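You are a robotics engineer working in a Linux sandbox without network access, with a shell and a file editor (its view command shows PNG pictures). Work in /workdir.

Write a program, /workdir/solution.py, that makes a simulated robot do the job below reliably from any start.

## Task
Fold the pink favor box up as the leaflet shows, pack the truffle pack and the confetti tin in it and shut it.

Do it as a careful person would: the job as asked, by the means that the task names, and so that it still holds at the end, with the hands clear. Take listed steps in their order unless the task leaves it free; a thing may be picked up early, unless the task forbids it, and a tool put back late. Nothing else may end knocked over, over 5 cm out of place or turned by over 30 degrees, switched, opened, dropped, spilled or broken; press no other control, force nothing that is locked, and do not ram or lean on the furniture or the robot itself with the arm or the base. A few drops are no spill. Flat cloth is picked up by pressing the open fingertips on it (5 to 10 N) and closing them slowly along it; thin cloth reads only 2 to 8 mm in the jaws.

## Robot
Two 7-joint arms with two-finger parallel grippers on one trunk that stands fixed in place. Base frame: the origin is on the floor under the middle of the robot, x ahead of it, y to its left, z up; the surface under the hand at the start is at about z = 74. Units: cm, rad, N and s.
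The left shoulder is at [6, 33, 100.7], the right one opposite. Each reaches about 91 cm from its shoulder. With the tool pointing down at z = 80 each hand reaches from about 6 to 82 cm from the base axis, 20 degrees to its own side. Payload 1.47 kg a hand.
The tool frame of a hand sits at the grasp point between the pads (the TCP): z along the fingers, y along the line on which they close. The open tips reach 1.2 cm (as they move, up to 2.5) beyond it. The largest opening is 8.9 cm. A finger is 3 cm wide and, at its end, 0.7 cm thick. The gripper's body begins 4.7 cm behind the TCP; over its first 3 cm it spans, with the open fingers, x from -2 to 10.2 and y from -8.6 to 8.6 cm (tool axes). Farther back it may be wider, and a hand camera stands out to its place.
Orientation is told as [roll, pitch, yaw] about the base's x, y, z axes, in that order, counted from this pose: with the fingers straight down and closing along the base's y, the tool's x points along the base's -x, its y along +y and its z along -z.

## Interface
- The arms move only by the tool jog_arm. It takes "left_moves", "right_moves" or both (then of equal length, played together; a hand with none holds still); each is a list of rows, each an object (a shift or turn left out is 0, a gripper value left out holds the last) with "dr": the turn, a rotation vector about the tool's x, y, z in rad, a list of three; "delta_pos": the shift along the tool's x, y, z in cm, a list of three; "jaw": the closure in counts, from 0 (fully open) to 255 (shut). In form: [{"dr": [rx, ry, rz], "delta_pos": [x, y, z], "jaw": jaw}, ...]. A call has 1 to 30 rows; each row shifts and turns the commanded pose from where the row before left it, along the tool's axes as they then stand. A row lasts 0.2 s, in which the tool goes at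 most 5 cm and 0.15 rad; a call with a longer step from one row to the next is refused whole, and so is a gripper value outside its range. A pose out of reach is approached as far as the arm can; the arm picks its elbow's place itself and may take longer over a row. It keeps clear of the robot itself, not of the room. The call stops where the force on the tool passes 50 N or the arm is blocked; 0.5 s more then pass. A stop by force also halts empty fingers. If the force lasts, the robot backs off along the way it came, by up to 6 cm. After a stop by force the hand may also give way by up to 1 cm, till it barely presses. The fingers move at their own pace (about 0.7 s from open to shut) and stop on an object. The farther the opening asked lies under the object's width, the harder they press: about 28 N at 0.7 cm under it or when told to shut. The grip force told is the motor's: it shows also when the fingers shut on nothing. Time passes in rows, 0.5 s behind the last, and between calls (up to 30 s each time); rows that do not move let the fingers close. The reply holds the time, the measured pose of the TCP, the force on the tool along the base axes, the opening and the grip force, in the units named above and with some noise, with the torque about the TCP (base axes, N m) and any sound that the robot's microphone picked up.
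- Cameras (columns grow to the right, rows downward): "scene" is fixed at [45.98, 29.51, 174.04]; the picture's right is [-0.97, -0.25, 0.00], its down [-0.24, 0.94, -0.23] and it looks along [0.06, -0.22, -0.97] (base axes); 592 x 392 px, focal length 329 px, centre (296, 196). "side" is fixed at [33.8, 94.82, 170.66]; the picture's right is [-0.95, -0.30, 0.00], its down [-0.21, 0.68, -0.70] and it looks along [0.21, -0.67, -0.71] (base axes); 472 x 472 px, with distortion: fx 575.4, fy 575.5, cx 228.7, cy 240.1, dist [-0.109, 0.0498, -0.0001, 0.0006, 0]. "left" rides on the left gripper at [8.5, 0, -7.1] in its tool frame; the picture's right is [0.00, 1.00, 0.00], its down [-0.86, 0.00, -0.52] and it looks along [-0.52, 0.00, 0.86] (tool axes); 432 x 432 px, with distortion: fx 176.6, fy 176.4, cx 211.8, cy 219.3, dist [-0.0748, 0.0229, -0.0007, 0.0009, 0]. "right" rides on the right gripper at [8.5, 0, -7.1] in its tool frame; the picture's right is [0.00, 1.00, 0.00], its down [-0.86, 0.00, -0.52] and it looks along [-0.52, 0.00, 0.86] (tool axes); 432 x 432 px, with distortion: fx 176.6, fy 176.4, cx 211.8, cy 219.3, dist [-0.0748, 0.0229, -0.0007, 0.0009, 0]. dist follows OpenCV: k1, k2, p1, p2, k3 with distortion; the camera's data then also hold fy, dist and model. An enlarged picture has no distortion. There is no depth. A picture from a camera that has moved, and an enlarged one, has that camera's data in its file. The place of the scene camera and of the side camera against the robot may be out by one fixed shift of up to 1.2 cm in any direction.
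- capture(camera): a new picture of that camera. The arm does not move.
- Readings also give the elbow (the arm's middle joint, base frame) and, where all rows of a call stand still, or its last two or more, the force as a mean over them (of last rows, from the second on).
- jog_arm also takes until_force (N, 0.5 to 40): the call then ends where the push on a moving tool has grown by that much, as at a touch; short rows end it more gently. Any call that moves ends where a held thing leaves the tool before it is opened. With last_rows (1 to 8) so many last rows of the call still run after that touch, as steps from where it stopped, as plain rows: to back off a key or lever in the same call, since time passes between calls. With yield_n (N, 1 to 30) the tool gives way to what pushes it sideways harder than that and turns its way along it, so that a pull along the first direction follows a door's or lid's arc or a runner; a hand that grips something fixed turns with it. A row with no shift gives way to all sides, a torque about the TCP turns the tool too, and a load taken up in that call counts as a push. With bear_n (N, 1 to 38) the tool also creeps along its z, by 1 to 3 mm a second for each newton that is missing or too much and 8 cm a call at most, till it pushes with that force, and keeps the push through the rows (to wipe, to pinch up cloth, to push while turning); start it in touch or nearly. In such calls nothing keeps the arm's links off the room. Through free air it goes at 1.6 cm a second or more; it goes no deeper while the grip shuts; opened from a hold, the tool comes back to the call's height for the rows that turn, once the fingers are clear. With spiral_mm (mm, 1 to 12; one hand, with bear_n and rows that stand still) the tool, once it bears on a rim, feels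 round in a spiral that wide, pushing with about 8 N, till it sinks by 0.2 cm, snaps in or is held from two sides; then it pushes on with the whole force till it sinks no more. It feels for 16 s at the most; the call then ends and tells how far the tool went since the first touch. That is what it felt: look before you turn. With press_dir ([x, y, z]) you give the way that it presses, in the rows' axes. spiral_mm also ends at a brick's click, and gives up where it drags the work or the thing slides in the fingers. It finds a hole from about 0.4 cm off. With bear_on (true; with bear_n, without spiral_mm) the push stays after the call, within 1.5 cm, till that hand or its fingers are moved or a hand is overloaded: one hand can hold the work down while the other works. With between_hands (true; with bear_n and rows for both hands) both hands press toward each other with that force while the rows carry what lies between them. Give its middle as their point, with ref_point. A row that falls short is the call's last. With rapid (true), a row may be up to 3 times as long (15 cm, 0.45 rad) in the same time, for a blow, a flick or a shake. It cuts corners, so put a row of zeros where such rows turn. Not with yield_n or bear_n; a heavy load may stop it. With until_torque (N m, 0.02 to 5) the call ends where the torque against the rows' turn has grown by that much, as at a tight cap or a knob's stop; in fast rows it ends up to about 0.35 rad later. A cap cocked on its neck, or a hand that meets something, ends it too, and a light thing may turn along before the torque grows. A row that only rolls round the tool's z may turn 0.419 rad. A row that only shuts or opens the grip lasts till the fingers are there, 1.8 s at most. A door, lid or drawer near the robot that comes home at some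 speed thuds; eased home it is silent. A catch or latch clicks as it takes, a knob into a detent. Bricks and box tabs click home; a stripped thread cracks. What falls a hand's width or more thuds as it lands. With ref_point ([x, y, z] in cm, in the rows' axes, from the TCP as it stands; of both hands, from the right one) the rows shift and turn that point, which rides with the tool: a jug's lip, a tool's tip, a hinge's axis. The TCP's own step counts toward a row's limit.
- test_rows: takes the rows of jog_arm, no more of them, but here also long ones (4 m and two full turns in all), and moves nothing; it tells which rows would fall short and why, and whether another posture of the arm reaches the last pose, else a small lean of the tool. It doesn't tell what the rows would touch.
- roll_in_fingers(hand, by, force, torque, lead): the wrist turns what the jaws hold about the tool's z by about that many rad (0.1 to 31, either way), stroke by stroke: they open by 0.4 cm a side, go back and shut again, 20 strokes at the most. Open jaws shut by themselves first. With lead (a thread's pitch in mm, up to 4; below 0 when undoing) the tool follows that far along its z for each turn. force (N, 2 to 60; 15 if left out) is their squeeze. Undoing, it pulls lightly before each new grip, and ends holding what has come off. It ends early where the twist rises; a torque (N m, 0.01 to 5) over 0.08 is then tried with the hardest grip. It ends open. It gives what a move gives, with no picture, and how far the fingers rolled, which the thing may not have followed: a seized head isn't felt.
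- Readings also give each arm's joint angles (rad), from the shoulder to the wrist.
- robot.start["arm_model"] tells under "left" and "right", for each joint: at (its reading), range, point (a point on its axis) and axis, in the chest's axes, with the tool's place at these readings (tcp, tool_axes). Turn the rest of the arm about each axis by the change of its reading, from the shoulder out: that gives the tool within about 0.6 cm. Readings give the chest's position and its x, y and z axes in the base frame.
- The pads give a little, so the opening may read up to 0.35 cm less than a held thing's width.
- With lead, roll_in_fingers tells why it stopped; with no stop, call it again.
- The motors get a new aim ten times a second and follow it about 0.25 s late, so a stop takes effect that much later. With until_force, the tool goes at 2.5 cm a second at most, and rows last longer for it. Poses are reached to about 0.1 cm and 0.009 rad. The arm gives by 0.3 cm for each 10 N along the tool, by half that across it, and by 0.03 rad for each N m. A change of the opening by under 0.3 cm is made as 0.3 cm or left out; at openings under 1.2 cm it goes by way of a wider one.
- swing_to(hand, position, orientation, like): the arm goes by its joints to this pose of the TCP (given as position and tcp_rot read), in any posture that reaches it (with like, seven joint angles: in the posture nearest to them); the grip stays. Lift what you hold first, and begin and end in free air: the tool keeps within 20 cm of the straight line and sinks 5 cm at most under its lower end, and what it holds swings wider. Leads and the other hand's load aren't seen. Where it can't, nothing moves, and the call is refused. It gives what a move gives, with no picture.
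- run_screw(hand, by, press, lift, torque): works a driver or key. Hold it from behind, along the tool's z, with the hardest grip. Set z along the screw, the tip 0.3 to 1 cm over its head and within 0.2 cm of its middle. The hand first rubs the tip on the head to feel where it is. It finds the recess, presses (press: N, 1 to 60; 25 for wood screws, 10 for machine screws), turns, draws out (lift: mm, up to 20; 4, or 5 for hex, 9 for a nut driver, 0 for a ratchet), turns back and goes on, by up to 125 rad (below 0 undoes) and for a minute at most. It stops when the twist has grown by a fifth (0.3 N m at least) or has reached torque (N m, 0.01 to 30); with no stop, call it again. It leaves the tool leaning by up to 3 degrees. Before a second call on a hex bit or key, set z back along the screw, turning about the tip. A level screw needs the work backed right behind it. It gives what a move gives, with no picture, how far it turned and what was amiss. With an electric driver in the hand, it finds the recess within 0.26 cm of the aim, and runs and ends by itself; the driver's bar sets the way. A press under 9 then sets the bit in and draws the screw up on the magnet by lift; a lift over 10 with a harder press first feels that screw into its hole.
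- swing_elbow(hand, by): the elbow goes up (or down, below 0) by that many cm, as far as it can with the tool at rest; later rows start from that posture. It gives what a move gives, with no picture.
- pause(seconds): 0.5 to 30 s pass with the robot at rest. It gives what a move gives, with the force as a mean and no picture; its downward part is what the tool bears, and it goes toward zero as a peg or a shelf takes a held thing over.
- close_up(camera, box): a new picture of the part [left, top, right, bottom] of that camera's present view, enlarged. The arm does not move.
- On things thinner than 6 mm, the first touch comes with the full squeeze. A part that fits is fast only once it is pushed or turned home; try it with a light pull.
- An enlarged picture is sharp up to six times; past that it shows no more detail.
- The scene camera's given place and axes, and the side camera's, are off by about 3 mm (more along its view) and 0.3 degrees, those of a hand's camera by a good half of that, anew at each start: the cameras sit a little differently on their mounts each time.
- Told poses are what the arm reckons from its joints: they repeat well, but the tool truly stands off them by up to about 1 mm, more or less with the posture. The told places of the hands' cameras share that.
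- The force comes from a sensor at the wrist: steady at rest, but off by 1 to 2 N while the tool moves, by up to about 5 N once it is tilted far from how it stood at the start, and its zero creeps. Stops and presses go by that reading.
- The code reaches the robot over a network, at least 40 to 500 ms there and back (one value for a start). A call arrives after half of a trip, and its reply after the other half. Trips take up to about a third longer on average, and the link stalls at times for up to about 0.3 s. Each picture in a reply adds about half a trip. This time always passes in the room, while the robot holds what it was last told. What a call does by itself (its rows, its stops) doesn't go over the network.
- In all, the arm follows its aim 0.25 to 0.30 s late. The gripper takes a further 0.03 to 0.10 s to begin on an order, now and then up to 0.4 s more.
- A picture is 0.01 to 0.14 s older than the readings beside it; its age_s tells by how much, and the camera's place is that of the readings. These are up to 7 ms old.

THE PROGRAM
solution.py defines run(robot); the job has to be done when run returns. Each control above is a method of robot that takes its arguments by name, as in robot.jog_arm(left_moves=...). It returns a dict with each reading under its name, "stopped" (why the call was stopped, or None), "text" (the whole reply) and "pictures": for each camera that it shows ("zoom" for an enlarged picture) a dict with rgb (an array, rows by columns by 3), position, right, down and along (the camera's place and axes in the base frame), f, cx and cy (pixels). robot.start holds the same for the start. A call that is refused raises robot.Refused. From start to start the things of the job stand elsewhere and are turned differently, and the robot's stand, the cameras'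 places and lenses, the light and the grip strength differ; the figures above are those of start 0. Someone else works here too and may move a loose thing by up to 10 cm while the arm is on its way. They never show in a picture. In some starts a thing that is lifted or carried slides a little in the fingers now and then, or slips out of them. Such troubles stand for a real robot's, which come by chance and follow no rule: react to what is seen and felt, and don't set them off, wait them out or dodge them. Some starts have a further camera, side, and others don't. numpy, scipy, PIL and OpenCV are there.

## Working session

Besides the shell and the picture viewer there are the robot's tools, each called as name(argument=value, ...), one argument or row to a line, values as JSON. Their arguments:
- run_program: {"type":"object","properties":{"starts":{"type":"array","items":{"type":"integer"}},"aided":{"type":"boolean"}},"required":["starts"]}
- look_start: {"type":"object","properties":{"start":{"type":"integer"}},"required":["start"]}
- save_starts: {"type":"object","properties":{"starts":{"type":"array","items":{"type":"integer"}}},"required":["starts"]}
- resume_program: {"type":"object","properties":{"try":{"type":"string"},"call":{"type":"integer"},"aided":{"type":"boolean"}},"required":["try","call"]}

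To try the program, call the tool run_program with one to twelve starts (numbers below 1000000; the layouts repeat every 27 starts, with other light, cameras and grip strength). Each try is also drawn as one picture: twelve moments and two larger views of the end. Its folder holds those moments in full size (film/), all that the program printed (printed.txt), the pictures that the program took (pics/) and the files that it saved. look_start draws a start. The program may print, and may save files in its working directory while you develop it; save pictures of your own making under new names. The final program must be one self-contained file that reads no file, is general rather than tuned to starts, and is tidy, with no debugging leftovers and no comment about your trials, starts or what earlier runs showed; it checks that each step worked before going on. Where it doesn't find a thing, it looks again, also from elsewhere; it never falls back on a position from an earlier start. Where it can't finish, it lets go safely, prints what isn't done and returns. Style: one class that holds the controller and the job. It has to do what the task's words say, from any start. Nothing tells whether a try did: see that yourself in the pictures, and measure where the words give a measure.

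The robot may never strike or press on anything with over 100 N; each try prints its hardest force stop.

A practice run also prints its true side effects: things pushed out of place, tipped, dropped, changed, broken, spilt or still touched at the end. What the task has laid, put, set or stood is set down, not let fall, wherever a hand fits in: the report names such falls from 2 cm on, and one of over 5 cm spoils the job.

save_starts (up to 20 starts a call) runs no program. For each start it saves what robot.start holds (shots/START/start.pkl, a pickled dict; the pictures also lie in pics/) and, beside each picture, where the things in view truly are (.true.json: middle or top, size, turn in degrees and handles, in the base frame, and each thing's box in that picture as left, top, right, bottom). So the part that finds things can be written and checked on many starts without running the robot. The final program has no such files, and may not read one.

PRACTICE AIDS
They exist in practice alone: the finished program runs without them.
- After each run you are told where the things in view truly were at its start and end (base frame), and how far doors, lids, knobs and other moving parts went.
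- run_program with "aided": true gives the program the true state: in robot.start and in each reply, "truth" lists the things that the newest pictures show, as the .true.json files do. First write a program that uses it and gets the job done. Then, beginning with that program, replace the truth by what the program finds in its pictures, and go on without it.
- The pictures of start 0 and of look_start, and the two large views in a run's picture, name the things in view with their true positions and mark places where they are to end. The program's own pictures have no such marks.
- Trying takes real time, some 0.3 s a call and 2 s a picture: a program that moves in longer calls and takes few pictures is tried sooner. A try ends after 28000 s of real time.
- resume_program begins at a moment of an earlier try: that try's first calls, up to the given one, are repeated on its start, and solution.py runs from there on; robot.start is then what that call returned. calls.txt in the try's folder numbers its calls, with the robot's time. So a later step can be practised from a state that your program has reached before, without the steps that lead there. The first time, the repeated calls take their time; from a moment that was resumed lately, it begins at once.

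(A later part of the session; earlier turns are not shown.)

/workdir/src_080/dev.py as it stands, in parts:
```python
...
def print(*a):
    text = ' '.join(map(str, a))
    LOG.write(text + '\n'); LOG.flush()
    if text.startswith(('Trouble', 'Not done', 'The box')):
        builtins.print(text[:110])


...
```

run_program(
  starts=[87,98,35,36,39,40],
)

```text
start 87: the program ran to its end; ended at 1308 s after 598 calls; force stops 0; side effects: none; picture: runs/080_start87/film.png
truly, at the start (base frame, cm): pink favor box middle [57.6, -2.4, 74.1], turned 172.0 degrees; truffle pack middle [76.7, -31.5, 74.9], turned -16.0 degrees; pink favor box inside top [57.6, -2.6, 74.3], turned 172.0 degrees; confetti tin middle [57.3, 31.6, 74.9], turned 30.0 degrees; coupe glass middle [51.0, -63.3, 78.4], turned -90.0 degrees; coupe glass middle [56.5, -56.5, 78.4], turned -90.0 degrees; coupe glass middle [59.1, -46.6, 78.4], turned -90.0 degrees; coupe glass middle [66.9, -53.1, 78.4], turned -90.0 degrees; coupe glass middle [56.4, -90.3, 78.4], turned -90.0 degrees; drip tray middle [67.5, -73.5, 74.9], turned -90.0 degrees; pink favor box lid flap middle [53.8, -29.2, 74.1], turned to -0.0 degrees (shut 90.0, open 0.0)
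truly, at the end (base frame, cm): pink favor box middle [53.4, 1.5, 74.1], turned 179.0 degrees; truffle pack middle [53.3, -1.8, 75.2], turned -2.0 degrees; pink favor box inside top [53.4, 1.3, 74.3], turned 179.0 degrees; confetti tin middle [53.4, 3.8, 75.2], turned -62.0 degrees; coupe glass middle [51.0, -63.3, 78.4], turned -90.0 degrees; coupe glass middle [56.5, -56.5, 78.4], turned -90.0 degrees; coupe glass middle [59.1, -46.6, 78.4], turned -90.0 degrees
truly, parts that move: pink favor box lid flap turns from 90 (shut) to 0 (open) degrees: -0 at the start, -0 to 118.2 on the way, 88.2 at the end; pink favor box right side turns from 90 (shut) to 0 (open) degrees: -0 at the start, -0.1 to 157.4 on the way, 89.2 at the end; pink favor box right back ear turns from 90 (shut) to 0 (open) degrees: 0 at the start, -67.2 to 143.9 on the way, 89.7 at the end; pink favor box back wall turns from 90 (shut) to 0 (open) degrees: -0 at the start, -0.1 to 90.4 on the way, 87.8 at the end; pink favor box right front ear turns from 90 (shut) to 0 (open) degrees: -0 at the start, -67.2 to 143.6 on the way, 89.6 at the end; pink favor box front wall turns from 90 (shut) to 0 (open) degrees: -0 at the start, -0 to 90.2 on the way, 89.6 at the end; pink favor box right lid wing turns from 90 (shut) to 0 (open) degrees: 0 at the start, 0 to 155.5 on the way, 92.2 at the end; pink favor box lid turns from 90 (shut) to 0 (open) degrees: -0 at the start, -3 to 91.5 on the way, 91.5 at the end
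Trouble: the arm was stopped in row 5 (right hand): the held thing left the tool; the commanded pose is now the measured one
Trouble: the arm was stopped in row 11 (right hand): the held thing left the tool; the commanded pose is now the measured one
The box is folded, packed and shut.

start 98: the program ran to its end; ended at 1403 s after 712 calls; force stops 0; side effects: none; picture: runs/080_start98/film.png
truly, at the start (base frame, cm): pink favor box middle [64.0, -14.9, 74.1], turned -3.0 degrees; truffle pack middle [62.8, -39.7, 74.9], turned 158.0 degrees; pink favor box inside top [64.0, -14.8, 74.3], turned -3.0 degrees; confetti tin middle [61.2, 20.1, 74.9], turned 177.0 degrees; pink favor box left lid wing middle [54.7, 4.4, 74.1], turned to 0.0 degrees (shut 90.0, open 0.0); pink favor box left back ear middle [53.0, -5.1, 74.1], turned to 0.0 degrees (shut 90.0, open 0.0); pink favor box lid middle [65.0, 3.6, 74.1], turned to -0.0 degrees (shut 90.0, open 0.0); pink favor box left front ear middle [51.9, -23.5, 74.1], turned to -0.0 degrees (shut 90.0, open 0.0); pink favor box lid flap middle [65.5, 12.1, 74.1], turned to -0.0 degrees (shut 90.0, open 0.0); pink favor box left side middle [52.5, -14.3, 74.1], turned to -0.0 degrees (shut 90.0, open 0.0); pink favor box back wall middle [64.5, -5.4, 74.1], turned to -0.0 degrees (shut 90.0, open 0.0); pink favor box inner wall middle [63.1, -30.8, 74.1], turned to -0.0 degrees (shut 90.0, open 0.0); pink favor box wall top middle [63.2, -27.6, 74.1], turned to -0.0 degrees (shut 90.0, open 0.0); pink favor box front wall middle [63.4, -24.5, 74.1], turned to -0.0 degrees (shut 90.0, open 0.0); coupe glass middle [64.1, -51.6, 78.4], turned -90.0 degrees; pink favor box right lid wing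 middle [75.3, 3.3, 74.1], turned to 0.0 degrees (shut 90.0, open 0.0)
truly, at the end (base frame, cm): pink favor box middle [57.2, -2.6, 74.1], turned 0.0 degrees; truffle pack middle [57.1, 0.7, 75.2], turned 180.0 degrees; pink favor box inside top [57.2, -2.4, 74.3], turned 0.0 degrees; confetti tin middle [57.2, -4.9, 75.2], turned 86.0 degrees; coupe glass middle [56.0, -68.3, 78.4], turned -90.0 degrees
truly, parts that move: pink favor box left lid wing turns from 90 (shut) to 0 (open) degrees: 0 at the start, 0 to 156.8 on the way, 93.2 at the end; pink favor box left back ear turns from 90 (shut) to 0 (open) degrees: 0 at the start, -36.1 to 143.3 on the way, 89.7 at the end; pink favor box lid turns from 90 (shut) to 0 (open) degrees: -0 at the start, -0.4 to 91.9 on the way, 91.9 at the end; pink favor box left front ear turns from 90 (shut) to 0 (open) degrees: -0 at the start, -27.9 to 144.3 on the way, 89.6 at the end; pink favor box lid flap turns from 90 (shut) to 0 (open) degrees: -0 at the start, -0 to 117.4 on the way, 87.9 at the end; pink favor box left side turns from 90 (shut) to 0 (open) degrees: -0 at the start, -1.3 to 148.6 on the way, 89.2 at the end; pink favor box back wall turns from 90 (shut) to 0 (open) degrees: -0 at the start, -1.2 to 90.4 on the way, 87.8 at the end; pink favor box inner wall turns from 90 (shut) to 0 (open) degrees: -0 at the start, -0.6 to 109.1 on the way, 98 at the end
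Trouble: the flap does not give
The box is folded, packed and shut.

start 35: the program ran to its end; ended at 1549 s after 684 calls; force stops 0; side effects: none; picture: runs/080_start35/film.png
truly, at the start (base frame, cm): pink favor box middle [55.9, -7.0, 74.1], turned 35.0 degrees; truffle pack middle [48.6, -30.3, 74.9], turned -29.0 degrees; pink favor box inside top [55.8, -6.8, 74.3], turned 35.0 degrees; confetti tin middle [68.6, 30.6, 74.9], turned 58.0 degrees; pink favor box lid middle [45.3, 8.2, 74.1], turned to -0.0 degrees (shut 90.0, open 0.0); pink favor box right lid wing middle [53.6, 14.4, 74.1], turned to 0.0 degrees (shut 90.0, open 0.0); pink favor box lid flap middle [40.4, 15.2, 74.1], turned to -0.0 degrees (shut 90.0, open 0.0); coupe glass middle [49.1, -41.7, 78.4], turned -90.0 degrees; pink favor box back wall middle [50.5, 0.8, 74.1], turned to -0.0 degrees (shut 90.0, open 0.0); pink favor box right back ear middle [60.1, 7.2, 74.1], turned to 0.0 degrees (shut 90.0, open 0.0); pink favor box left front ear middle [51.8, -21.2, 74.1], turned to -0.0 degrees (shut 90.0, open 0.0); pink favor box left lid wing middle [36.7, 2.5, 74.1], turned to 0.0 degrees (shut 90.0, open 0.0); pink favor box left side middle [46.5, -13.6, 74.1], turned to -0.0 degrees (shut 90.0, open 0.0); pink favor box left back ear middle [41.2, -6.0, 74.1], turned to 0.0 degrees (shut 90.0, open 0.0); pink favor box right side middle [65.4, -0.4, 74.1], turned to -0.0 degrees (shut 90.0, open 0.0); coupe glass middle [64.3, -41.2, 78.4], turned -90.0 degrees
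truly, at the end (base frame, cm): pink favor box middle [50.6, -0.5, 74.1], turned 1.0 degrees; truffle pack middle [50.5, 2.8, 75.2], turned 0.0 degrees; pink favor box inside top [50.6, -0.3, 74.3], turned 1.0 degrees; confetti tin middle [50.8, -2.8, 75.2], turned -32.0 degrees; coupe glass middle [41.0, -58.3, 78.4], turned -90.0 degrees; coupe glass middle [46.5, -51.5, 78.4], turned -90.0 degrees; coupe glass middle [49.1, -41.7, 78.4], turned -90.0 degrees; coupe glass middle [56.9, -48.1, 78.4], turned -90.0 degrees
truly, parts that move: pink favor box lid turns from 90 (shut) to 0 (open) degrees: -0 at the start, -3 to 91.2 on the way, 91.2 at the end; pink favor box right lid wing turns from 90 (shut) to 0 (open) degrees: 0 at the start, 0 to 157.6 on the way, 93.5 at the end; pink favor box lid flap turns from 90 (shut) to 0 (open) degrees: -0 at the start, -0 to 118.9 on the way, 88.5 at the end; pink favor box back wall turns from 90 (shut) to 0 (open) degrees: -0 at the start, -0.9 to 90.4 on the way, 87.7 at the end; pink favor box right back ear turns from 90 (shut) to 0 (open) degrees: 0 at the start, -71.8 to 146.2 on the way, 89.5 at the end; pink favor box left front ear turns from 90 (shut) to 0 (open) degrees: -0 at the start, -68.1 to 142.7 on the way, 89.6 at the end; pink favor box left lid wing turns from 90 (shut) to 0 (open) degrees: 0 at the start, 0 to 163.3 on the way, 97 at the end; pink favor box left side turns from 90 (shut) to 0 (open) degrees: -0 at the start, -0 to 158.3 on the way, 89.2 at the end
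Trouble: the flap does not give
The box is folded, packed and shut.

start 36: the program ran to its end; ended at 1343 s after 692 calls; force stops 0; side effects: none; picture: runs/080_start36/film.png
truly, at the start (base frame, cm): pink favor box middle [52.3, -15.5, 74.1], turned 27.0 degrees; truffle pack middle [49.0, -42.7, 74.9], turned -175.0 degrees; pink favor box inside top [52.2, -15.4, 74.3], turned 27.0 degrees; confetti tin middle [56.6, 19.2, 74.9], turned -23.0 degrees; pink favor box lid flap middle [39.9, 8.5, 74.1], turned to -0.0 degrees (shut 90.0, open 0.0); pink favor box lid middle [43.8, 0.9, 74.1], turned to -0.0 degrees (shut 90.0, open 0.0); pink favor box left lid wing middle [34.5, -3.5, 74.1], turned to 0.0 degrees (shut 90.0, open 0.0); pink favor box right lid wing middle [52.9, 5.9, 74.1], turned to 0.0 degrees (shut 90.0, open 0.0); pink favor box left front ear middle [46.4, -29.0, 74.1], turned to -0.0 degrees (shut 90.0, open 0.0); pink favor box left side middle [42.1, -20.8, 74.1], turned to -0.0 degrees (shut 90.0, open 0.0); pink favor box back wall middle [48.0, -7.1, 74.1], turned to -0.0 degrees (shut 90.0, open 0.0); pink favor box left back ear middle [37.9, -12.6, 74.1], turned to 0.0 degrees (shut 90.0, open 0.0); coupe glass middle [54.1, -51.7, 78.4], turned -90.0 degrees; pink favor box right back ear middle [58.3, -2.0, 74.1], turned to 0.0 degrees (shut 90.0, open 0.0); pink favor box front wall middle [56.7, -24.0, 74.1], turned to -0.0 degrees (shut 90.0, open 0.0); pink favor box wall top middle [58.2, -26.8, 74.1], turned to -0.0 degrees (shut 90.0, open 0.0)
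truly, at the end (base frame, cm): pink favor box middle [55.5, -2.7, 74.1], turned 0.0 degrees; truffle pack middle [55.5, 0.6, 75.2], turned -180.0 degrees; pink favor box inside top [55.5, -2.5, 74.3], turned 0.0 degrees; confetti tin middle [55.5, -4.9, 75.2], turned -113.0 degrees; coupe glass middle [46.0, -68.3, 78.4], turned -90.0 degrees; coupe glass middle [51.5, -61.5, 78.4], turned -90.0 degrees; coupe glass middle [54.1, -51.7, 78.4], turned -90.0 degrees
truly, parts that move: pink favor box lid flap turns from 90 (shut) to 0 (open) degrees: -0 at the start, -0 to 118.1 on the way, 88.6 at the end; pink favor box lid turns from 90 (shut) to 0 (open) degrees: -0 at the start, -3 to 91.1 on the way, 91.1 at the end; pink favor box left lid wing turns from 90 (shut) to 0 (open) degrees: 0 at the start, 0 to 156.9 on the way, 93 at the end; pink favor box right lid wing turns from 90 (shut) to 0 (open) degrees: 0 at the start, 0 to 156.6 on the way, 92.8 at the end; pink favor box left front ear turns from 90 (shut) to 0 (open) degrees: -0 at the start, -67.3 to 143.8 on the way, 89.6 at the end; pink favor box left side turns from 90 (shut) to 0 (open) degrees: -0 at the start, -0 to 157.8 on the way, 89.1 at the end; pink favor box back wall turns from 90 (shut) to 0 (open) degrees: -0 at the start, -1.1 to 90.4 on the way, 87.7 at the end; pink favor box left back ear turns from 90 (shut) to 0 (open) degrees: 0 at the start, -67.3 to 144.4 on the way, 89.6 at the end
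Trouble: the flap does not give
The box is folded, packed and shut.

start 39: the program ran to its end; ended at 1203 s after 641 calls; force stops 0; side effects: none; picture: runs/080_start39/film.png
truly, at the start (base frame, cm): pink favor box middle [46.9, -0.3, 74.1], turned 1.0 degrees; truffle pack middle [52.1, -27.0, 74.9], turned -3.0 degrees; pink favor box inside top [46.9, -0.2, 74.3], turned 1.0 degrees; confetti tin middle [44.4, 36.7, 74.9], turned 153.0 degrees; coupe glass middle [49.0, -36.7, 78.4], turned -90.0 degrees; coupe glass middle [64.3, -36.2, 78.4], turned -90.0 degrees; pink favor box inner wall middle [47.3, -16.2, 74.1], turned to -0.0 degrees (shut 90.0, open 0.0); pink favor box lid middle [46.4, 18.2, 74.1], turned to -0.0 degrees (shut 90.0, open 0.0); pink favor box wall top middle [47.2, -13.1, 74.1], turned to -0.0 degrees (shut 90.0, open 0.0); pink favor box right front ear middle [58.6, -9.3, 74.1], turned to -0.0 degrees (shut 90.0, open 0.0); pink favor box back wall middle [46.6, 9.2, 74.1], turned to -0.0 degrees (shut 90.0, open 0.0); pink favor box left lid wing middle [36.1, 18.2, 74.1], turned to 0.0 degrees (shut 90.0, open 0.0); pink favor box front wall middle [47.1, -9.9, 74.1], turned to -0.0 degrees (shut 90.0, open 0.0); coupe glass middle [56.9, -43.1, 78.4], turned -90.0 degrees; pink favor box left back ear middle [35.1, 8.6, 74.1], turned to 0.0 degrees (shut 90.0, open 0.0); pink favor box lid flap middle [46.2, 26.7, 74.1], turned to -0.0 degrees (shut 90.0, open 0.0)
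truly, at the end (base frame, cm): pink favor box middle [49.2, 0.3, 74.1], turned -11.0 degrees; truffle pack middle [49.8, 3.5, 75.2], turned -11.0 degrees; pink favor box inside top [49.3, 0.4, 74.3], turned -11.0 degrees; confetti tin middle [48.9, -1.8, 75.2], turned 52.0 degrees; coupe glass middle [41.0, -53.3, 78.4], turned -90.0 degrees; coupe glass middle [46.5, -46.5, 78.4], turned -90.0 degrees; coupe glass middle [49.0, -36.7, 78.4], turned -90.0 degrees; coupe glass middle [56.9, -43.1, 78.4], turned -90.0 degrees; coupe glass middle [46.4, -80.3, 78.4], turned -90.0 degrees; drip tray middle [57.5, -63.5, 74.9], turned -90.0 degrees
truly, parts that move: pink favor box inner wall turns from 90 (shut) to 0 (open) degrees: -0 at the start, -0.6 to 109.7 on the way, 98.3 at the end; pink favor box lid turns from 90 (shut) to 0 (open) degrees: -0 at the start, -3 to 91.7 on the way, 91.7 at the end; pink favor box wall top turns from 90 (shut) to 0 (open) degrees: -0 at the start, -0.1 to 97.2 on the way, 80.8 at the end; pink favor box right front ear turns from 90 (shut) to 0 (open) degrees: -0 at the start, -64.4 to 144.1 on the way, 89.6 at the end; pink favor box back wall turns from 90 (shut) to 0 (open) degrees: -0 at the start, -0.7 to 90.4 on the way, 87.8 at the end; pink favor box left lid wing turns from 90 (shut) to 0 (open) degrees: 0 at the start, 0 to 158.1 on the way, 93.4 at the end; pink favor box front wall turns from 90 (shut) to 0 (open) degrees: -0 at the start, -0 to 90.3 on the way, 89.6 at the end; pink favor box left back ear turns from 90 (shut) to 0 (open) degrees: 0 at the start, -67.1 to 145.3 on the way, 89.7 at the end
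Trouble: the near wing does not give
The box is folded, packed and shut.

start 40: the program ran to its end; ended at 1393 s after 688 calls; force stops 0; side effects: none; picture: runs/080_start40/film.png
truly, at the start (base frame, cm): pink favor box middle [57.5, -6.1, 74.1], turned 10.0 degrees; truffle pack middle [61.3, -30.5, 74.9], turned -75.0 degrees; pink favor box inside top [57.4, -5.9, 74.3], turned 10.0 degrees; confetti tin middle [71.0, 24.3, 74.9], turned -118.0 degrees; pink favor box left front ear middle [47.6, -17.1, 74.1], turned to -0.0 degrees (shut 90.0, open 0.0); coupe glass middle [59.1, -41.6, 78.4], turned -90.0 degrees; pink favor box left lid wing middle [44.2, 10.8, 74.1], turned to 0.0 degrees (shut 90.0, open 0.0); pink favor box inner wall middle [60.1, -21.7, 74.1], turned to -0.0 degrees (shut 90.0, open 0.0); pink favor box wall top middle [59.6, -18.6, 74.1], turned to -0.0 degrees (shut 90.0, open 0.0); pink favor box lid middle [54.4, 12.2, 74.1], turned to -0.0 degrees (shut 90.0, open 0.0); pink favor box front wall middle [59.0, -15.5, 74.1], turned to -0.0 degrees (shut 90.0, open 0.0); pink favor box left back ear middle [44.6, 1.2, 74.1], turned to 0.0 degrees (shut 90.0, open 0.0); pink favor box lid flap middle [53.0, 20.6, 74.1], turned to -0.0 degrees (shut 90.0, open 0.0); pink favor box back wall middle [55.9, 3.3, 74.1], turned to -0.0 degrees (shut 90.0, open 0.0); pink favor box left side middle [46.1, -8.0, 74.1], turned to -0.0 degrees (shut 90.0, open 0.0); coupe glass middle [56.5, -51.5, 78.4], turned -90.0 degrees
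truly, at the end (base frame, cm): pink favor box middle [53.2, 1.0, 74.1], turned 1.0 degrees; truffle pack middle [53.0, 4.2, 75.2], turned 0.0 degrees; pink favor box inside top [53.2, 1.1, 74.3], turned 1.0 degrees; confetti tin middle [53.2, -1.1, 75.2], turned 153.0 degrees; coupe glass middle [51.0, -58.3, 78.4], turned -90.0 degrees; coupe glass middle [56.5, -51.5, 78.4], turned -90.0 degrees; coupe glass middle [59.1, -41.6, 78.4], turned -90.0 degrees
truly, parts that move: pink favor box left front ear turns from 90 (shut) to 0 (open) degrees: -0 at the start, -70.5 to 143.7 on the way, 89.6 at the end; pink favor box left lid wing turns from 90 (shut) to 0 (open) degrees: 0 at the start, -0.1 to 157 on the way, 92.9 at the end; pink favor box inner wall turns from 90 (shut) to 0 (open) degrees: -0 at the start, -0.7 to 109.6 on the way, 97.3 at the end; pink favor box wall top turns from 90 (shut) to 0 (open) degrees: -0 at the start, -0.1 to 96.9 on the way, 81.9 at the end; pink favor box lid turns from 90 (shut) to 0 (open) degrees: -0 at the start, -3 to 91.3 on the way, 91.3 at the end; pink favor box front wall turns from 90 (shut) to 0 (open) degrees: -0 at the start, -0 to 90.4 on the way, 89.6 at the end; pink favor box left back ear turns from 90 (shut) to 0 (open) degrees: 0 at the start, -70.5 to 143.3 on the way, 89.7 at the end; pink favor box lid flap turns from 90 (shut) to 0 (open) degrees: -0 at the start, -0 to 118.2 on the way, 88.4 at the end
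Trouble: the flap does not give
The box is folded, packed and shut.
```

View /workdir/runs/080_start87/film.png

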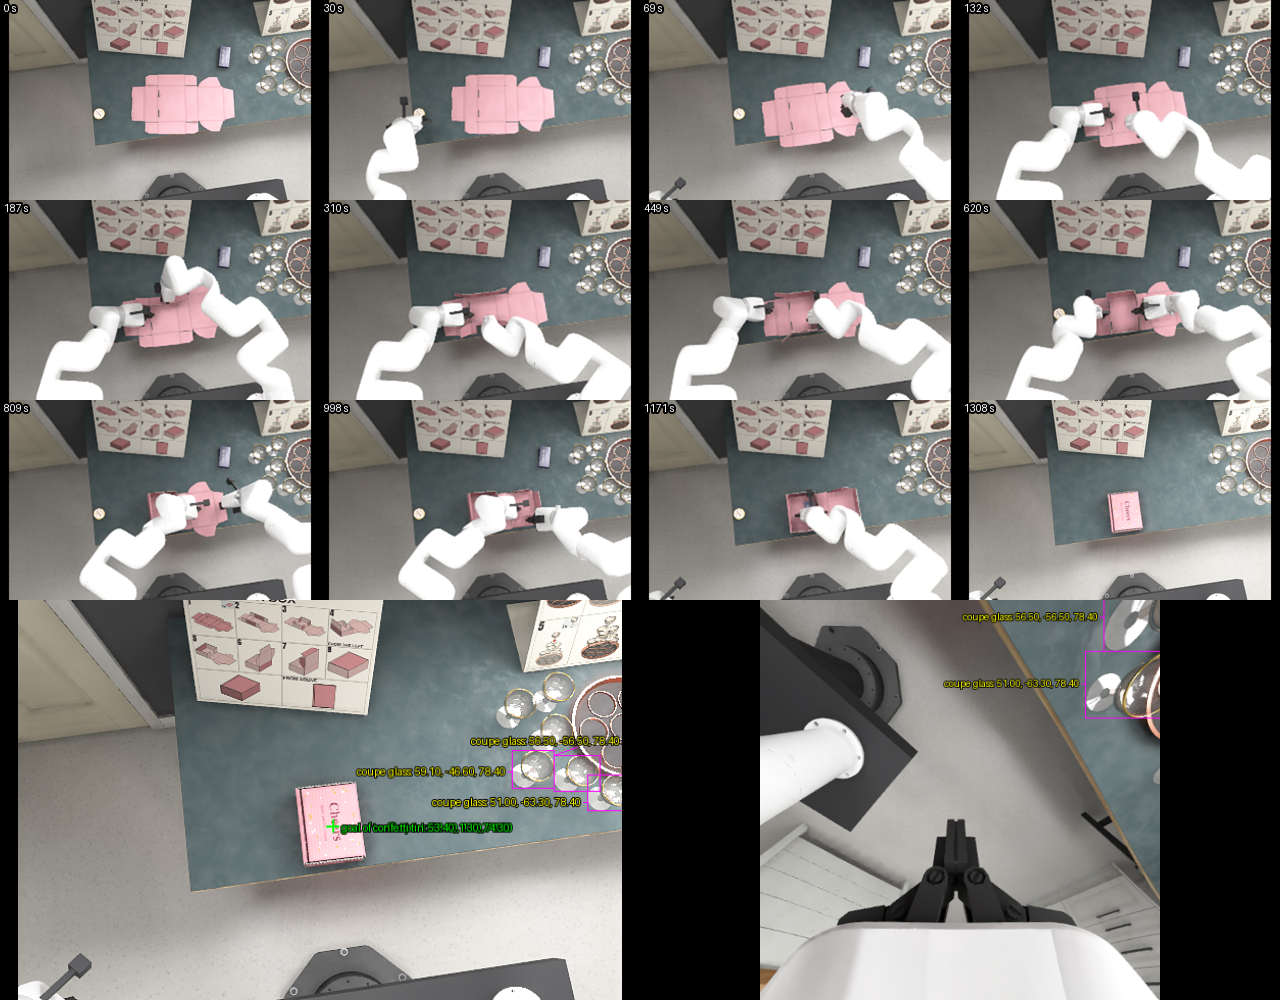

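```bash
cd /workdir; ls runs/080_start98; grep -n "until_force" runs/080_start98/calls.txt | head -60; head -5 runs/080_start98/calls.txt
```

```text
calls.txt
film
film.png
pics
printed.txt
solution.py
1 2.2 s swing_to
2 5.0 s swing_to
3 5.1 s capture
4 8.6 s swing_to
5 10.5 s jog_arm
```

```bash
cd /workdir && cat caps.py; cat src/dev.py; cat src/e.py; cat res.py; python3 caps.py runs/080_start98 | tail -40; grep -l "does not give" runs/*/printed.txt
```

```text
import sys,glob,os
d=glob.glob('/workdir/runs/'+sys.argv[1])[0]
c=[l.split()[0] for l in open(d+'/calls.txt') if 'capture' in l]
p=[os.path.basename(f)[:-4] for f in sorted(glob.glob(d+'/pics/*.png')) if '/000_' not in f]
print(' '.join(f'{a}={b}' for a,b in list(zip(p,c))[:int(sys.argv[2]) if len(sys.argv)>2 else 99]))


np.set_printoptions(suppress=True, precision=2, linewidth=160)


import builtins, json
JOINTS = open('joints.txt', 'a')
LOG = open('log.txt', 'a')


def print(*a):
    text = ' '.join(map(str, a))
    LOG.write(text + '\n'); LOG.flush()
    if text.startswith(('Trouble', 'Not done', 'The box')):
        builtins.print(text[:110])


class Dev(BoxPacker):
    def __init__(self, robot):
        self.truth, self.shown, self.count = {}, {}, 0
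        if 'arm_model' not in robot.start:
            robot.start.update(MODEL)
        super().__init__(robot)
        self.note(robot.start)

    def note(self, reply):
        for line in re.findall('heard:.*', reply.get('text', '')):
            print('      SOUND', line[:100])
        if reply.get('stopped') and 'as much as' not in reply['stopped']:
            print('      STOP', reply['stopped'][:150])
        if 'out of reach' in reply.get('text', ''):
            print('      REACH', reply['text'][:300])
        if 'left_joint angles' in reply:
            import inspect
            st = [f.function for f in inspect.stack(0)[1:7] if f.function not in ('note', 'move', 'go', 'attempt', 'run')]
            JOINTS.write(f"{reply['time_s']} {'<'.join(st)} {json.dumps([reply[h + '_joint angles'] for h in HANDS] + [np.round(reply[h + '_contact_force'], 1).tolist() for h in HANDS], separators=(',', ':'))}\n"); JOINTS.flush()
        for thing in reply.get('truth') or []:
            self.truth[thing['name']] = thing
        return super().note(reply)

    def picture(self, camera, *a):
        p = super().picture(camera, *a)
        self.count += 1
        import pickle
        pickle.dump(dict(camera=camera, truth=self.truth, box=self.box, folds=self.folds, mounts=self.mounts, t=self.reading['time_s']), open('m%03d.pkl' % self.count, 'wb'))
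        return p

    def fit(self, *a, **k):
        self.met = super().fit(*a, **k)
        return self.met

    def locate(self, hand, loose=(), *a, **k):
        n = self.count
        p = super().locate(hand, loose, *a, **k)
        self.show(f"see#{self.count - 1}{'!' * (self.count - n - 1)} {self.met:.2f} " + ' '.join(f"{''.join(w[0] for w in x.split()).upper()}={self.folds[x]:.0f}" for x in loose))
        return p

    def take(self, hand, name, camera, grasp, *a):
        print(f"   take {name[:3]} at {self.items[name][0]} true {self.truth.get(name, {}).get('centre')} cam {camera:.0f} {grasp}")
        return super().take(hand, name, camera, grasp, *a)

    def insist(self, hand, waypoint):
        super().insist(hand, waypoint)
        self.show(f'peak F {np.round(self.force(hand))}', hand if 'pink favor box' in self.truth else None)

    def is_shut(self, hand):
        r = super().is_shut(hand)
        self.show(f"shut? {r} {self.met:.2f} B={self.folds['back']:.0f} L={self.folds['lid']:.0f}")
        return r

    def spot(self, picture, name, height=0.0):
        r = super().spot(picture, name, height)
        if height:
            t = self.truth.get(name, {})
            print(f"   spot {name[:3]} h {height:.1f} {r[0]} at {self.local(np.array([*r[1], 74]))[:2]} {r[2]:.0f} true {self.local(np.array(t.get('centre', (0, 0, 0))))} {t.get('yaw')} tilt {t.get('tilt')}")
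        return r

    def restore(self, blob):
        import pickle, zlib, base64
        state = pickle.loads(zlib.decompress(base64.b64decode(blob)))
        self.__dict__.update(state)
        self.set_frame(self.box)

    def calibrate(self):
        super().calibrate()
        self.show(f'calibrated {self.met:.2f} pose {self.box} edge {self.edge} end {self.end}')

    def steps(self):
        def logged(text, step):
            def go():
                import pickle
                pickle.dump({k: getattr(self, k) for k in ('box', 'folds', 'mounts', 'items', 'edge', 'end', 'bare', 'clicks', 'width', 'arms', 'chest', 'bent')}, open('s_%s.pkl' % text.split()[-1], 'wb'))
                print(f"{self.reading['time_s']:.0f}s == {text}")
                step()
            return go
        return [(t, logged(t, s)) for t, s in super().steps()][self.part]

    part = slice(None)

    def true_pose(self):
        b = self.truth['pink favor box']
        return np.array([*b['centre'][:2], b['yaw']])

    def state(self):
        if 'pink favor box' not in self.truth:
            return ''
        short = lambda n: ''.join(w[0] for w in n[15:].split()) + ('d' if n.endswith(' lid') else '')
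        new = {k: v['now'] for k, v in sorted(self.truth.items()) if 'now' in v and abs(v['now'] - self.shown.get(k, 0)) > 0.9}
        self.shown.update(new)
        d = self.box - self.true_pose(); d[2] = (d[2] + 180) % 360 - 180
        return ' '.join(f'{short(k)}={v:.0f}' for k, v in new.items()) + f" err {d} tilt {self.truth['pink favor box']['tilt']}"

    def show(self, label, cam=None):
        if cam:
            self.picture(cam)
        print(f"{self.reading['time_s']:.0f}s {label}: {self.state()}")

    def feel(self, label, hand):
        p, r = self.pose(hand)
        print(f"   {label} {hand} tip {self.local(p + r[:, 2] * tip_reach(self.opening(hand)))} F {self.force(hand)} w {self.opening(hand)}")

MODEL = {'arm_model': {'left': {'at': [-0.4597, 0.132, -0.245, 1.6343, 0.034, 1.3811, 2.4333], 'range': [[-3.0543, 3.0543], [-2.0246, 2.0595], [-3.0543, 3.0543], [-0.0524, 3.159], [-3.0543, 3.0543], [-1.6581, 3.1067], [-3.0543, 3.0543]], 'point': [[6.0, 33.0, 0.0], [6.0, 33.0, 0.0], [9.45, 34.71, 29.05], [13.41, 38.09, 28.38], [40.22, 60.75, 29.47], [40.22, 60.75, 29.47], [45.98, 65.68, 19.75]], 'axis': [[0.0, 0.0, -1.0], [-0.4437, 0.8962, 0.0], [-0.1179, -0.0584, -0.9913], [-0.646, 0.7627, 0.0319], [-0.7452, -0.6391, 0.1902], [-0.6512, 0.7589, -0.0014], [0.0004, 0.0022, 1.0]], 'tcp': [45.98, 65.64, 4.77], 'tool_axes': [[-1.0, -0.001, 0.0004], [-0.001, 1.0, -0.0022], [-0.0004, -0.0022, -1.0]]}, 'right': {'at': [1.3643, -0.6206, -0.7952, 2.1543, -0.4313, 1.4615, -2.4194], 'range': [[-3.0543, 3.0543], [-2.0246, 2.0595], [-3.0543, 3.0543], [-0.0524, 3.159], [-3.0543, 3.0543], [-1.6581, 3.1067], [-3.0543, 3.0543]], 'point': [[6.0, -33.0, 0.0], [6.0, -33.0, 0.0], [2.51, -49.68, 23.84], [6.79, -47.52, 25.97], [35.06, -26.95, 29.26], [35.06, -26.95, 29.26], [40.77, -21.93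, 19.56]], 'axis': [[0.0, 0.0, 1.0], [-0.9788, 0.2049, 0.0], [-0.1192, -0.5692, 0.8135], [-0.5663, 0.712, 0.4152], [0.7463, 0.6567, -0.1085], [-0.6607, 0.7507, -0.0005], [0.0007, 0.0, -1.0]], 'tcp': [40.78, -21.93, 4.58], 'tool_axes': [[-1.0, 0.0005, -0.0007], [0.0005, 1.0, 0.0], [0.0007, 0.0, -1.0]]}}, 'chest position': [0.01, -0.0, 100.71]}


def run(robot):
    j = Dev(robot); j.run()
# res.py <run> <step word>: writes src/state.py, prints the call to resume from
import sys,glob,pickle,zlib,base64,re,numpy as np
d=glob.glob(f'/workdir/runs/{sys.argv[1]}*')[0]; s=pickle.load(open(f'{d}/s_{sys.argv[2]}.pkl','rb'))
t=[float(l.split('s ==')[0]) for l in open(d+'/log.txt') if ' == ' in l and l.split()[-1]==sys.argv[2]][-1]
calls=[(int(l.split()[0]),float(l.split()[1])) for l in open(d+'/calls.txt') if l[0].isdigit()]
print(d.split('/')[-1],[c for c in calls if abs(c[1]-t)<0.7])
open('/workdir/src/state.py','w').write('\nSTATE = %r\n'%base64.b64encode(zlib.compress(pickle.dumps(s,2))).decode())
runs/065_start16/printed.txt
runs/071_start51/printed.txt
runs/078_start29/printed.txt
runs/080_start35/printed.txt
runs/080_start36/printed.txt
runs/080_start39/printed.txt
runs/080_start40/printed.txt
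runs/080_start98/printed.txtTraceback (most recent call last):
  File "/workdir/caps.py", line 2, in <module>
    d=glob.glob('/workdir/runs/'+sys.argv[1])[0]
      ~~~~~~~~~~~~~~~~~~~~~~~~~~~~~~~~~~~~~~~^^^
IndexError: list index out of range
```

```bash
cd /workdir && python3 caps.py 080_start98; cat runs/065_start16/log.txt | grep -n -B8 -A12 "does not give"
```

```text
004_scene=3 009_right=7 013_right=10 019_left=15 023_left=18 029_left=23 046_right=37 068_left=54 073_right=58 092_left=73 096_left=76 099_left=79 103_left=82 108_right=86 111_right=89 115_right=92 119_left=96 136_left=111 183_left=152 198_left=165 234_left=198 245_left=208 256_left=218 267_left=228 281_left=241 303_left=262 318_right=276 341_right=297 355_right=311 384_right=339 418_right=371 425_right=378 441_right=393 474_left=425 511_right=461 524_left=473 591_left=539 632_left=579 662_left=608 669_right=615 682_right=627 685_right=630 688_right=633 693_right=638 707_right=652 711_left=656 714_left=659 718_left=662 723_left=667 737_left=681 741_right=685 765_left=708 768_left=711
22-573s see#26 0.82 FS=79 NS=82 F=-1 I=2:  err [-0.03 -0.09  0.33] tilt 0
23-619s see#27 0.81 FS=79 NS=80 F=33 I=-5: fw=34 iw=3 ls=83 wt=10 err [-0.03 -0.12  0.31] tilt 0
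24-689s == its tabs
25-697s see#28 0.97 : fw=90 iw=102 lfe=90 ls=90 rfe=90 rs=90 wt=77 err [ 0.14 -0.11  0.12] tilt 0
26-      SOUND heard: click, click
27-720s == the back wall, wings and flap
28-725s see#29 0.96 B=0: iw=99 wt=80 err [-0.06 -0.12 -0.04] tilt 0
29-798s see#30 0.68 B=10 F=2 FW=1 NW=1: bw=9 ls=89 rs=89 err [-0.09 -0.05 -0.11] tilt 9
30:Trouble: the flap does not give
31-858s == the back wall, wings and flap
32-863s see#31 0.90 B=12: bw=10 lf=45 err [ 0.01 -0.07 -0.26] tilt 0
33-886s see#32 0.75 B=12 F=41 FW=1 NW=1:  err [-0.07 -0.09 -0.44] tilt 10
34-977s peak F [1. 2. 1.]: lf=116 err [-0.07 -0.09 -0.44] tilt 10
35-988s see#34 0.75 F=63: lf=66 err [-0.05 -0.11 -0.39] tilt 10
36-1033s peak F [-0.  0.  2.]: rlw=156 err [-0.05 -0.11 -0.39] tilt 10
37-1053s see#36 0.75 FW=89: rlw=93 err [-0.02 -0.11 -0.36] tilt 10
38-1062s peak F [2. 0. 1.]: rlw=162 err [-0.02 -0.11 -0.36] tilt 10
39-1081s see#38 0.75 FW=94: rlw=97 err [-0.05 -0.11 -0.35] tilt 10
40-1124s peak F [ 1. -0.  2.]: llw=156 err [-0.05 -0.11 -0.35] tilt 10
41-1144s see#40 0.73 NW=88: llw=94 err [-0.03 -0.12 -0.43] tilt 10
42-1154s peak F [-2.  0.  1.]: llw=162 err [-0.03 -0.12 -0.43] tilt 10
```

```bash
cd /workdir && awk '$1>795 && $1<862' runs/065_start16/joints.txt | python3 -c "
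import sys,json
for l in sys.stdin:
    t,f,j=l.split(' ',2); j=json.loads(j); print(t,f[:40],j[2],j[3],[round(x,2) for x in j[0]])
"; sed -n 465,500p runs/080_start98/calls.txt | tr '\n' ';'
```

```text
797.1 swing<travel<look<locate<locate<fold_lid [-0.3, -0.6, 0.2] [0.1, -0.3, 25.9] [0.37, -0.23, 0.04, 2.37, -0.08, 0.85, 0.48]
798.5 wait<look<locate<locate<fold_lid [0.0, -0.6, 0.3] [0.2, -0.4, 25.8] [0.37, -0.23, 0.04, 2.37, -0.08, 0.85, 0.48]
800.9 swing<travel<hook<crease<fold_lid [-0.1, -0.2, 0.1] [-0.7, -0.9, 26.3] [0.23, 0.01, -0.19, 2.08, 0.17, 1.05, -0.04]
802.4 swing<travel<hook<crease<fold_lid [-0.3, -0.4, 0.1] [-0.5, -0.8, 26.0] [0.23, 0.01, -0.19, 2.08, 0.16, 1.05, -0.03]
804.2 hook<crease<fold_lid [-0.1, -0.2, 0.6] [-0.2, -0.8, 26.5] [0.19, 0.33, -0.14, 2.25, 0.34, 0.58, -0.21]
806.7 hook<crease<fold_lid [-1.2, 2.9, 5.4] [0.4, -0.2, 25.6] [0.21, 0.35, -0.13, 2.24, 0.34, 0.56, -0.19]
807.8 steer<hook<crease<fold_lid [-0.3, 3.9, 3.8] [-0.3, -0.3, 26.1] [0.21, 0.35, -0.13, 2.24, 0.34, 0.56, -0.18]
808.8 steer<hook<crease<fold_lid [-0.5, 5.2, 3.8] [0.0, -0.8, 25.9] [0.21, 0.35, -0.13, 2.24, 0.34, 0.56, -0.18]
809.9 steer<hook<crease<fold_lid [0.0, 6.4, 2.1] [-0.1, -0.6, 25.6] [0.21, 0.35, -0.13, 2.24, 0.34, 0.56, -0.18]
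810.9 steer<hook<crease<fold_lid [0.1, 6.5, 2.1] [-0.3, -0.7, 26.1] [0.21, 0.35, -0.13, 2.24, 0.34, 0.56, -0.18]
812.0 steer<hook<crease<fold_lid [-1.3, 7.8, 4.2] [-0.2, -0.7, 25.9] [0.21, 0.35, -0.13, 2.24, 0.34, 0.56, -0.17]
813.0 steer<hook<crease<fold_lid [-1.3, 7.7, 4.3] [-0.2, -0.6, 25.9] [0.22, 0.35, -0.13, 2.24, 0.34, 0.56, -0.17]
814.1 steer<hook<crease<fold_lid [1.7, 6.8, 1.5] [0.0, -0.5, 25.7] [0.21, 0.35, -0.13, 2.24, 0.34, 0.56, -0.18]
815.1 steer<hook<crease<fold_lid [-1.2, 7.8, 4.1] [-0.2, -0.7, 26.1] [0.21, 0.35, -0.13, 2.24, 0.34, 0.56, -0.17]
816.9 hook<crease<fold_lid [2.2, 7.9, -0.4] [-0.4, -0.9, 26.2] [0.21, 0.34, -0.13, 2.25, 0.34, 0.56, -0.17]
818.5 hook<crease<fold_lid [1.1, 10.0, 0.6] [-0.5, -0.8, 26.0] [0.23, 0.31, -0.14, 2.24, 0.31, 0.59, -0.14]
820.0 hook<crease<fold_lid [-0.2, -0.4, -0.2] [-0.3, -0.7, 26.1] [0.2, 0.3, -0.14, 2.25, 0.33, 0.61, -0.19]
821.0 hook<crease<fold_lid [-0.1, -0.3, 0.0] [-0.1, -0.2, 25.7] [0.19, 0.33, -0.13, 2.25, 0.34, 0.58, -0.2]
823.5 hook<crease<fold_lid [-0.9, 2.9, 5.3] [0.1, -0.5, 25.9] [0.21, 0.35, -0.13, 2.24, 0.34, 0.56, -0.18]
824.5 steer<hook<crease<fold_lid [-0.6, 3.0, 3.9] [-0.1, -0.3, 25.9] [0.21, 0.35, -0.13, 2.24, 0.34, 0.56, -0.18]
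825.6 steer<hook<crease<fold_lid [0.6, 2.8, 1.6] [-0.4, -0.7, 26.1] [0.2, 0.35, -0.13, 2.24, 0.34, 0.56, -0.19]
826.6 steer<hook<crease<fold_lid [0.6, 3.8, 1.5] [-0.4, -1.1, 26.2] [0.21, 0.35, -0.13, 2.24, 0.34, 0.56, -0.18]
827.7 steer<hook<crease<fold_lid [-0.3, 4.0, 3.7] [-0.3, -0.6, 26.0] [0.21, 0.35, -0.13, 2.24, 0.34, 0.56, -0.18]
828.8 steer<hook<crease<fold_lid [-0.4, 4.1, 3.7] [-0.4, -0.6, 26.0] [0.21, 0.35, -0.13, 2.24, 0.34, 0.56, -0.18]
829.8 steer<hook<crease<fold_lid [0.4, 4.1, 1.8] [-0.3, -0.7, 26.1] [0.21, 0.35, -0.13, 2.24, 0.34, 0.56, -0.18]
831.7 hook<crease<fold_lid [1.2, 4.0, -0.2] [-0.6, -0.8, 26.3] [0.21, 0.34, -0.13, 2.24, 0.34, 0.56, -0.18]
833.4 hook<crease<fold_lid [0.9, 5.5, -0.7] [-0.2, -0.6, 25.9] [0.22, 0.31, -0.13, 2.24, 0.31, 0.6, -0.15]
835.3 crease<fold_lid [-0.6, 3.1, 0.2] [-0.8, -1.2, 26.2] [0.07, 0.29, -0.04, 2.22, 0.62, 0.72, -0.45]
838.2 crease<fold_lid [0.1, 0.7, -1.7] [-0.5, -0.7, 26.0] [-0.2, 0.43, 0.01, 2.12, 0.98, 1.04, -0.88]
840.1 crease<fold_lid [0.2, -0.2, -0.7] [-0.1, -0.3, 25.5] [-0.24, 0.35, -0.02, 2.1, 0.9, 1.15, -0.83]
842.2 crease<fold_lid [0.1, -0.1, -0.4] [-0.5, -1.0, 26.7] [-0.17, 0.4, -0.02, 2.15, 0.82, 0.9, -0.79]
844.3 crease<fold_lid [0.2, 0.3, 0.0] [-1.0, -0.4, 3.7] [-0.15, 0.39, -0.01, 2.16, 0.84, 0.87, -0.79]
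846.4 let_go<retreat [0.2, -0.2, -0.6] [-0.4, 0.7, 4.1] [-0.18, 0.31, -0.05, 2.14, 0.76, 0.98, -0.74]
848.2 rise<let_go<retreat [-0.1, -0.1, -0.4] [-0.2, 0.7, 4.2] [-0.19, 0.08, -0.08, 2.03, 0.63, 1.26, -0.51]
850.2 swing<travel<stand_by<retreat [-0.1, -0.2, 0.0] [-0.1, 0.4, 4.3] [-0.49, -0.79, -0.24, 2.52, -0.16, 1.4, -1.42]
852.1 unhold<let_go<retreat [-0.2, -0.4, 0.0] [-0.3, 0.4, 1.4] [-0.49, -0.79, -0.24, 2.52, -0.17, 1.4, -1.41]
853.3 unhold<let_go<retreat [-0.3, -0.5, 0.1] [-0.4, 0.5, 1.2] [-0.49, -0.79, -0.24, 2.52, -0.17, 1.4, -1.41]
855.0 rise<unhold<let_go<retreat [-0.1, -0.4, 0.1] [-0.6, 0.4, 0.3] [-0.49, -0.79, -0.24, 2.52, -0.17, 1.4, -1.41]
857.5 swing<travel<stand_by<retreat [-0.4, -0.6, 0.2] [0.0, 0.9, 0.7] [-0.49, -0.79, -0.24, 2.52, -0.17, 1.4, -1.41]
465 994.5 s jog_arm;466 995.7 s jog_arm;467 996.7 s jog_arm;468 997.5 s jog_arm;469 998.4 s jog_arm;470 999.2 s jog_arm;471 1002.3 s swing_to;472 1003.4 s pause;473 1003.5 s capture;474 1005.2 s swing_to;475 1006.4 s jog_arm;476 1008.1 s jog_arm;477 1010.3 s jog_arm;478 1011.2 s jog_arm;479 1012.0 s jog_arm;480 1012.8 s jog_arm;481 1013.6 s jog_arm;482 1014.5 s jog_arm;483 1015.3 s jog_arm;484 1016.1 s jog_arm;485 1017.0 s jog_arm;486 1018.2 s jog_arm;487 1019.6 s jog_arm;488 1021.1 s jog_arm;489 1021.9 s jog_arm;490 1024.1 s jog_arm;491 1025.0 s jog_arm;492 1025.8 s jog_arm;493 1026.7 s jog_arm;494 1027.5 s jog_arm;495 1028.3 s jog_arm;496 1029.2 s jog_arm;497 1030.0 s jog_arm;498 1030.8 s jog_arm;499 1032.0 s jog_arm;500 1033.5 s jog_arm;
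```

```bash
cd /workdir && sed -n 500,516p runs/080_start98/calls.txt | tr '\n' ';'; echo; grep -n "until_force" src_071/job.py src_064/job.py | grep -i press; grep -rn "as much as" --include=*.txt runs | head -5; cat src/g.py | head -40
```

```text
500 1033.5 s jog_arm;501 1034.9 s jog_arm;502 1035.8 s jog_arm;503 1038.0 s jog_arm;504 1038.8 s jog_arm;505 1039.6 s jog_arm;506 1040.5 s jog_arm;507 1041.3 s jog_arm;508 1042.1 s jog_arm;509 1043.0 s jog_arm;510 1043.8 s jog_arm;511 1044.6 s jog_arm;512 1045.8 s jog_arm;513 1047.3 s jog_arm;514 1048.7 s jog_arm;515 1049.6 s jog_arm;516 1051.8 s jog_arm;
src_071/job.py:295:            if self.move({hand: [press(a) for a in np.linspace(rest + 15, peak, 10)]}, step=0.8, until_force=35):
runs/010_start20/printed.txt:28:stopped in row 15 (right hand): the force on the tool changed by as much as was asked; the commanded pose now lies on the row's line, as far along as the tool got
runs/008_start20/printed.txt:3:  STOPPED stopped in row 10 (right hand): the force on the tool changed by as much as was asked; the commanded pose now lies on the row's line, as far along as the tool got
runs/008_start20/printed.txt:6:  STOPPED stopped in row 13 (right hand): the force on the tool changed by as much as was asked; the commanded pose now lies on the row's line, as far along as the tool got
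runs/008_start20/printed.txt:9:  STOPPED stopped in row 10 (left hand): the force on the tool changed by as much as was asked; the commanded pose now lies on the row's line, as far along as the tool got
runs/008_start20/printed.txt:13:  STOPPED stopped in row 15 (right hand): the force on the tool changed by as much as was asked; the commanded pose now lies on the row's line, as far along as the tool got


def run(robot):
    j = Dev(robot)
    j.survey()
    for name, far in ((TRUFFLE, (90.5, -33.0)), (TIN, (89.5, 31.0))):
        def out():
            hand = j.find(name)
            c = cells(np.array(far)).astype(int)
            print('bare', j.bare[c[1], c[0]], j.clearance()[c[1], c[0]])
            yaw = j.items[name][1]
            j.bring(hand, name, yaw, (0.0, 42), np.array(far), yaw)

        def back():
            j.park(name, np.zeros(MAP_SHAPE, bool))
            hand = j.find(name)
            print('then', j.items[name], j.best_grasp(hand, name))
        for step in (out, back):
            if not j.attempt(step):
                for h in HANDS:
                    j.retreat(h)
    for h in HANDS:
        j.stand_by(h)
```

```bash
cd /workdir && sed -n 516,545p runs/080_start98/calls.txt | tr '\n' ';'; echo; for s in 35 36 40 39; do python3 caps.py 080_start$s | tr ' ' '\n' | tail -24 | tr '\n' ' '; echo; done; grep -n "press(a)" src_071/job.py src_064/job.py runs/065_start16/solution.py
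```

```text
516 1051.8 s jog_arm;517 1052.6 s jog_arm;518 1053.5 s jog_arm;519 1054.3 s jog_arm;520 1055.1 s jog_arm;521 1056.0 s jog_arm;522 1056.8 s jog_arm;523 1057.6 s jog_arm;524 1058.4 s jog_arm;525 1059.7 s jog_arm;526 1061.1 s jog_arm;527 1062.5 s jog_arm;528 1065.6 s jog_arm;529 1067.2 s jog_arm;530 1069.8 s jog_arm;531 1071.5 s jog_arm;532 1073.3 s jog_arm;533 1077.2 s jog_arm;534 1079.8 s pause;535 1082.0 s jog_arm;536 1083.4 s jog_arm;537 1085.3 s swing_to;538 1086.3 s pause;539 1086.4 s capture;540 1089.1 s swing_to;541 1090.6 s jog_arm;542 1092.3 s jog_arm;543 1094.6 s jog_arm;544 1095.4 s jog_arm;545 1096.2 s jog_arm;
385_right=336 392_right=343 409_right=359 441_left=389 474_right=421 487_left=434 557_left=502 593_left=537 626_left=569 637_left=579 644_right=586 656_right=598 659_right=601 662_right=604 668_right=609 682_right=623 686_left=627 689_left=630 692_left=633 697_left=638 713_left=653 717_right=657 741_left=680 744_left=683 
403_right=357 417_right=371 449_left=401 483_right=434 495_left=446 563_left=512 592_left=540 622_left=569 629_right=576 642_right=588 645_right=591 650_right=596 664_right=610 667_right=613 672_right=618 687_right=632 691_left=636 694_left=639 697_left=642 702_left=647 717_left=661 721_right=665 744_left=688 747_left=691 
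356_right=310 387_right=339 394_right=346 413_right=364 444_left=394 480_right=429 496_left=444 568_left=514 608_left=553 640_left=584 648_right=591 660_right=603 663_right=606 666_right=609 671_right=614 686_right=628 690_left=632 693_left=635 696_left=638 701_left=643 716_left=657 720_right=661 743_left=684 746_left=687 
369_right=324 383_right=338 418_left=371 449_left=401 485_left=435 517_right=466 530_left=479 569_left=517 577_right=524 589_right=536 592_right=539 597_right=544 612_right=558 615_right=561 620_right=566 634_right=580 638_left=584 641_left=587 644_left=590 650_left=595 665_left=610 669_right=614 693_left=637 696_left=640 
src_071/job.py:295:            if self.move({hand: [press(a) for a in np.linspace(rest + 15, peak, 10)]}, step=0.8, until_force=35):
src_071/job.py:299:            self.move({hand: [press(a) for a in np.linspace(peak, 70, 6)[1:]] + [above(3.0, length)]}, step=1.5)
src_064/job.py:292:            self.move({hand: [press(a) for a in np.linspace(rest + 15, peak, 10)]}, step=0.8)
src_064/job.py:295:            self.move({hand: [press(a) for a in np.linspace(peak, 70, 6)[1:]] + [above(3.0, length)]}, step=1.5)
runs/065_start16/solution.py:1034:            if self.move({hand: [press(a) for a in np.linspace(rest + 15, peak, 10)]}, step=0.8, until_force=24):
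runs/065_start16/solution.py:1038:            self.move({hand: [press(a) for a in np.linspace(peak, 70, 6)[1:]] + [above(3.0, length)]}, step=1.5)
```

```bash
cd /workdir && sed -n 425,473p runs/080_start98/calls.txt | tr '\n' ';'; cp solution.py /tmp/final_080.py; cat > solution.py <<'EOF'
def run(robot):
    print(robot.start.get('stopped'))
    print(robot.start['text'][:1500])
EOF
```

```text
425 931.6 s capture;426 933.3 s swing_to;427 934.5 s jog_arm;428 936.1 s jog_arm;429 938.4 s jog_arm;430 939.2 s jog_arm;431 940.0 s jog_arm;432 940.9 s jog_arm;433 941.7 s jog_arm;434 942.5 s jog_arm;435 943.4 s jog_arm;436 944.8 s jog_arm;437 946.2 s jog_arm;438 947.5 s jog_arm;439 948.3 s jog_arm;440 950.5 s jog_arm;441 951.4 s jog_arm;442 952.2 s jog_arm;443 953.0 s jog_arm;444 953.9 s jog_arm;445 955.5 s jog_arm;446 956.9 s jog_arm;447 958.6 s jog_arm;448 961.2 s jog_arm;449 962.8 s jog_arm;450 964.8 s jog_arm;451 967.4 s jog_arm;452 969.0 s jog_arm;453 970.5 s jog_arm;454 972.4 s swing_to;455 973.4 s jog_arm;456 974.5 s jog_arm;457 976.0 s jog_arm;458 978.5 s swing_to;459 982.7 s swing_to;460 983.8 s pause;461 983.9 s capture;462 987.7 s swing_to;463 988.9 s jog_arm;464 992.3 s jog_arm;465 994.5 s jog_arm;466 995.7 s jog_arm;467 996.7 s jog_arm;468 997.5 s jog_arm;469 998.4 s jog_arm;470 999.2 s jog_arm;471 1002.3 s swing_to;472 1003.4 s pause;473 1003.5 s capture;
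```

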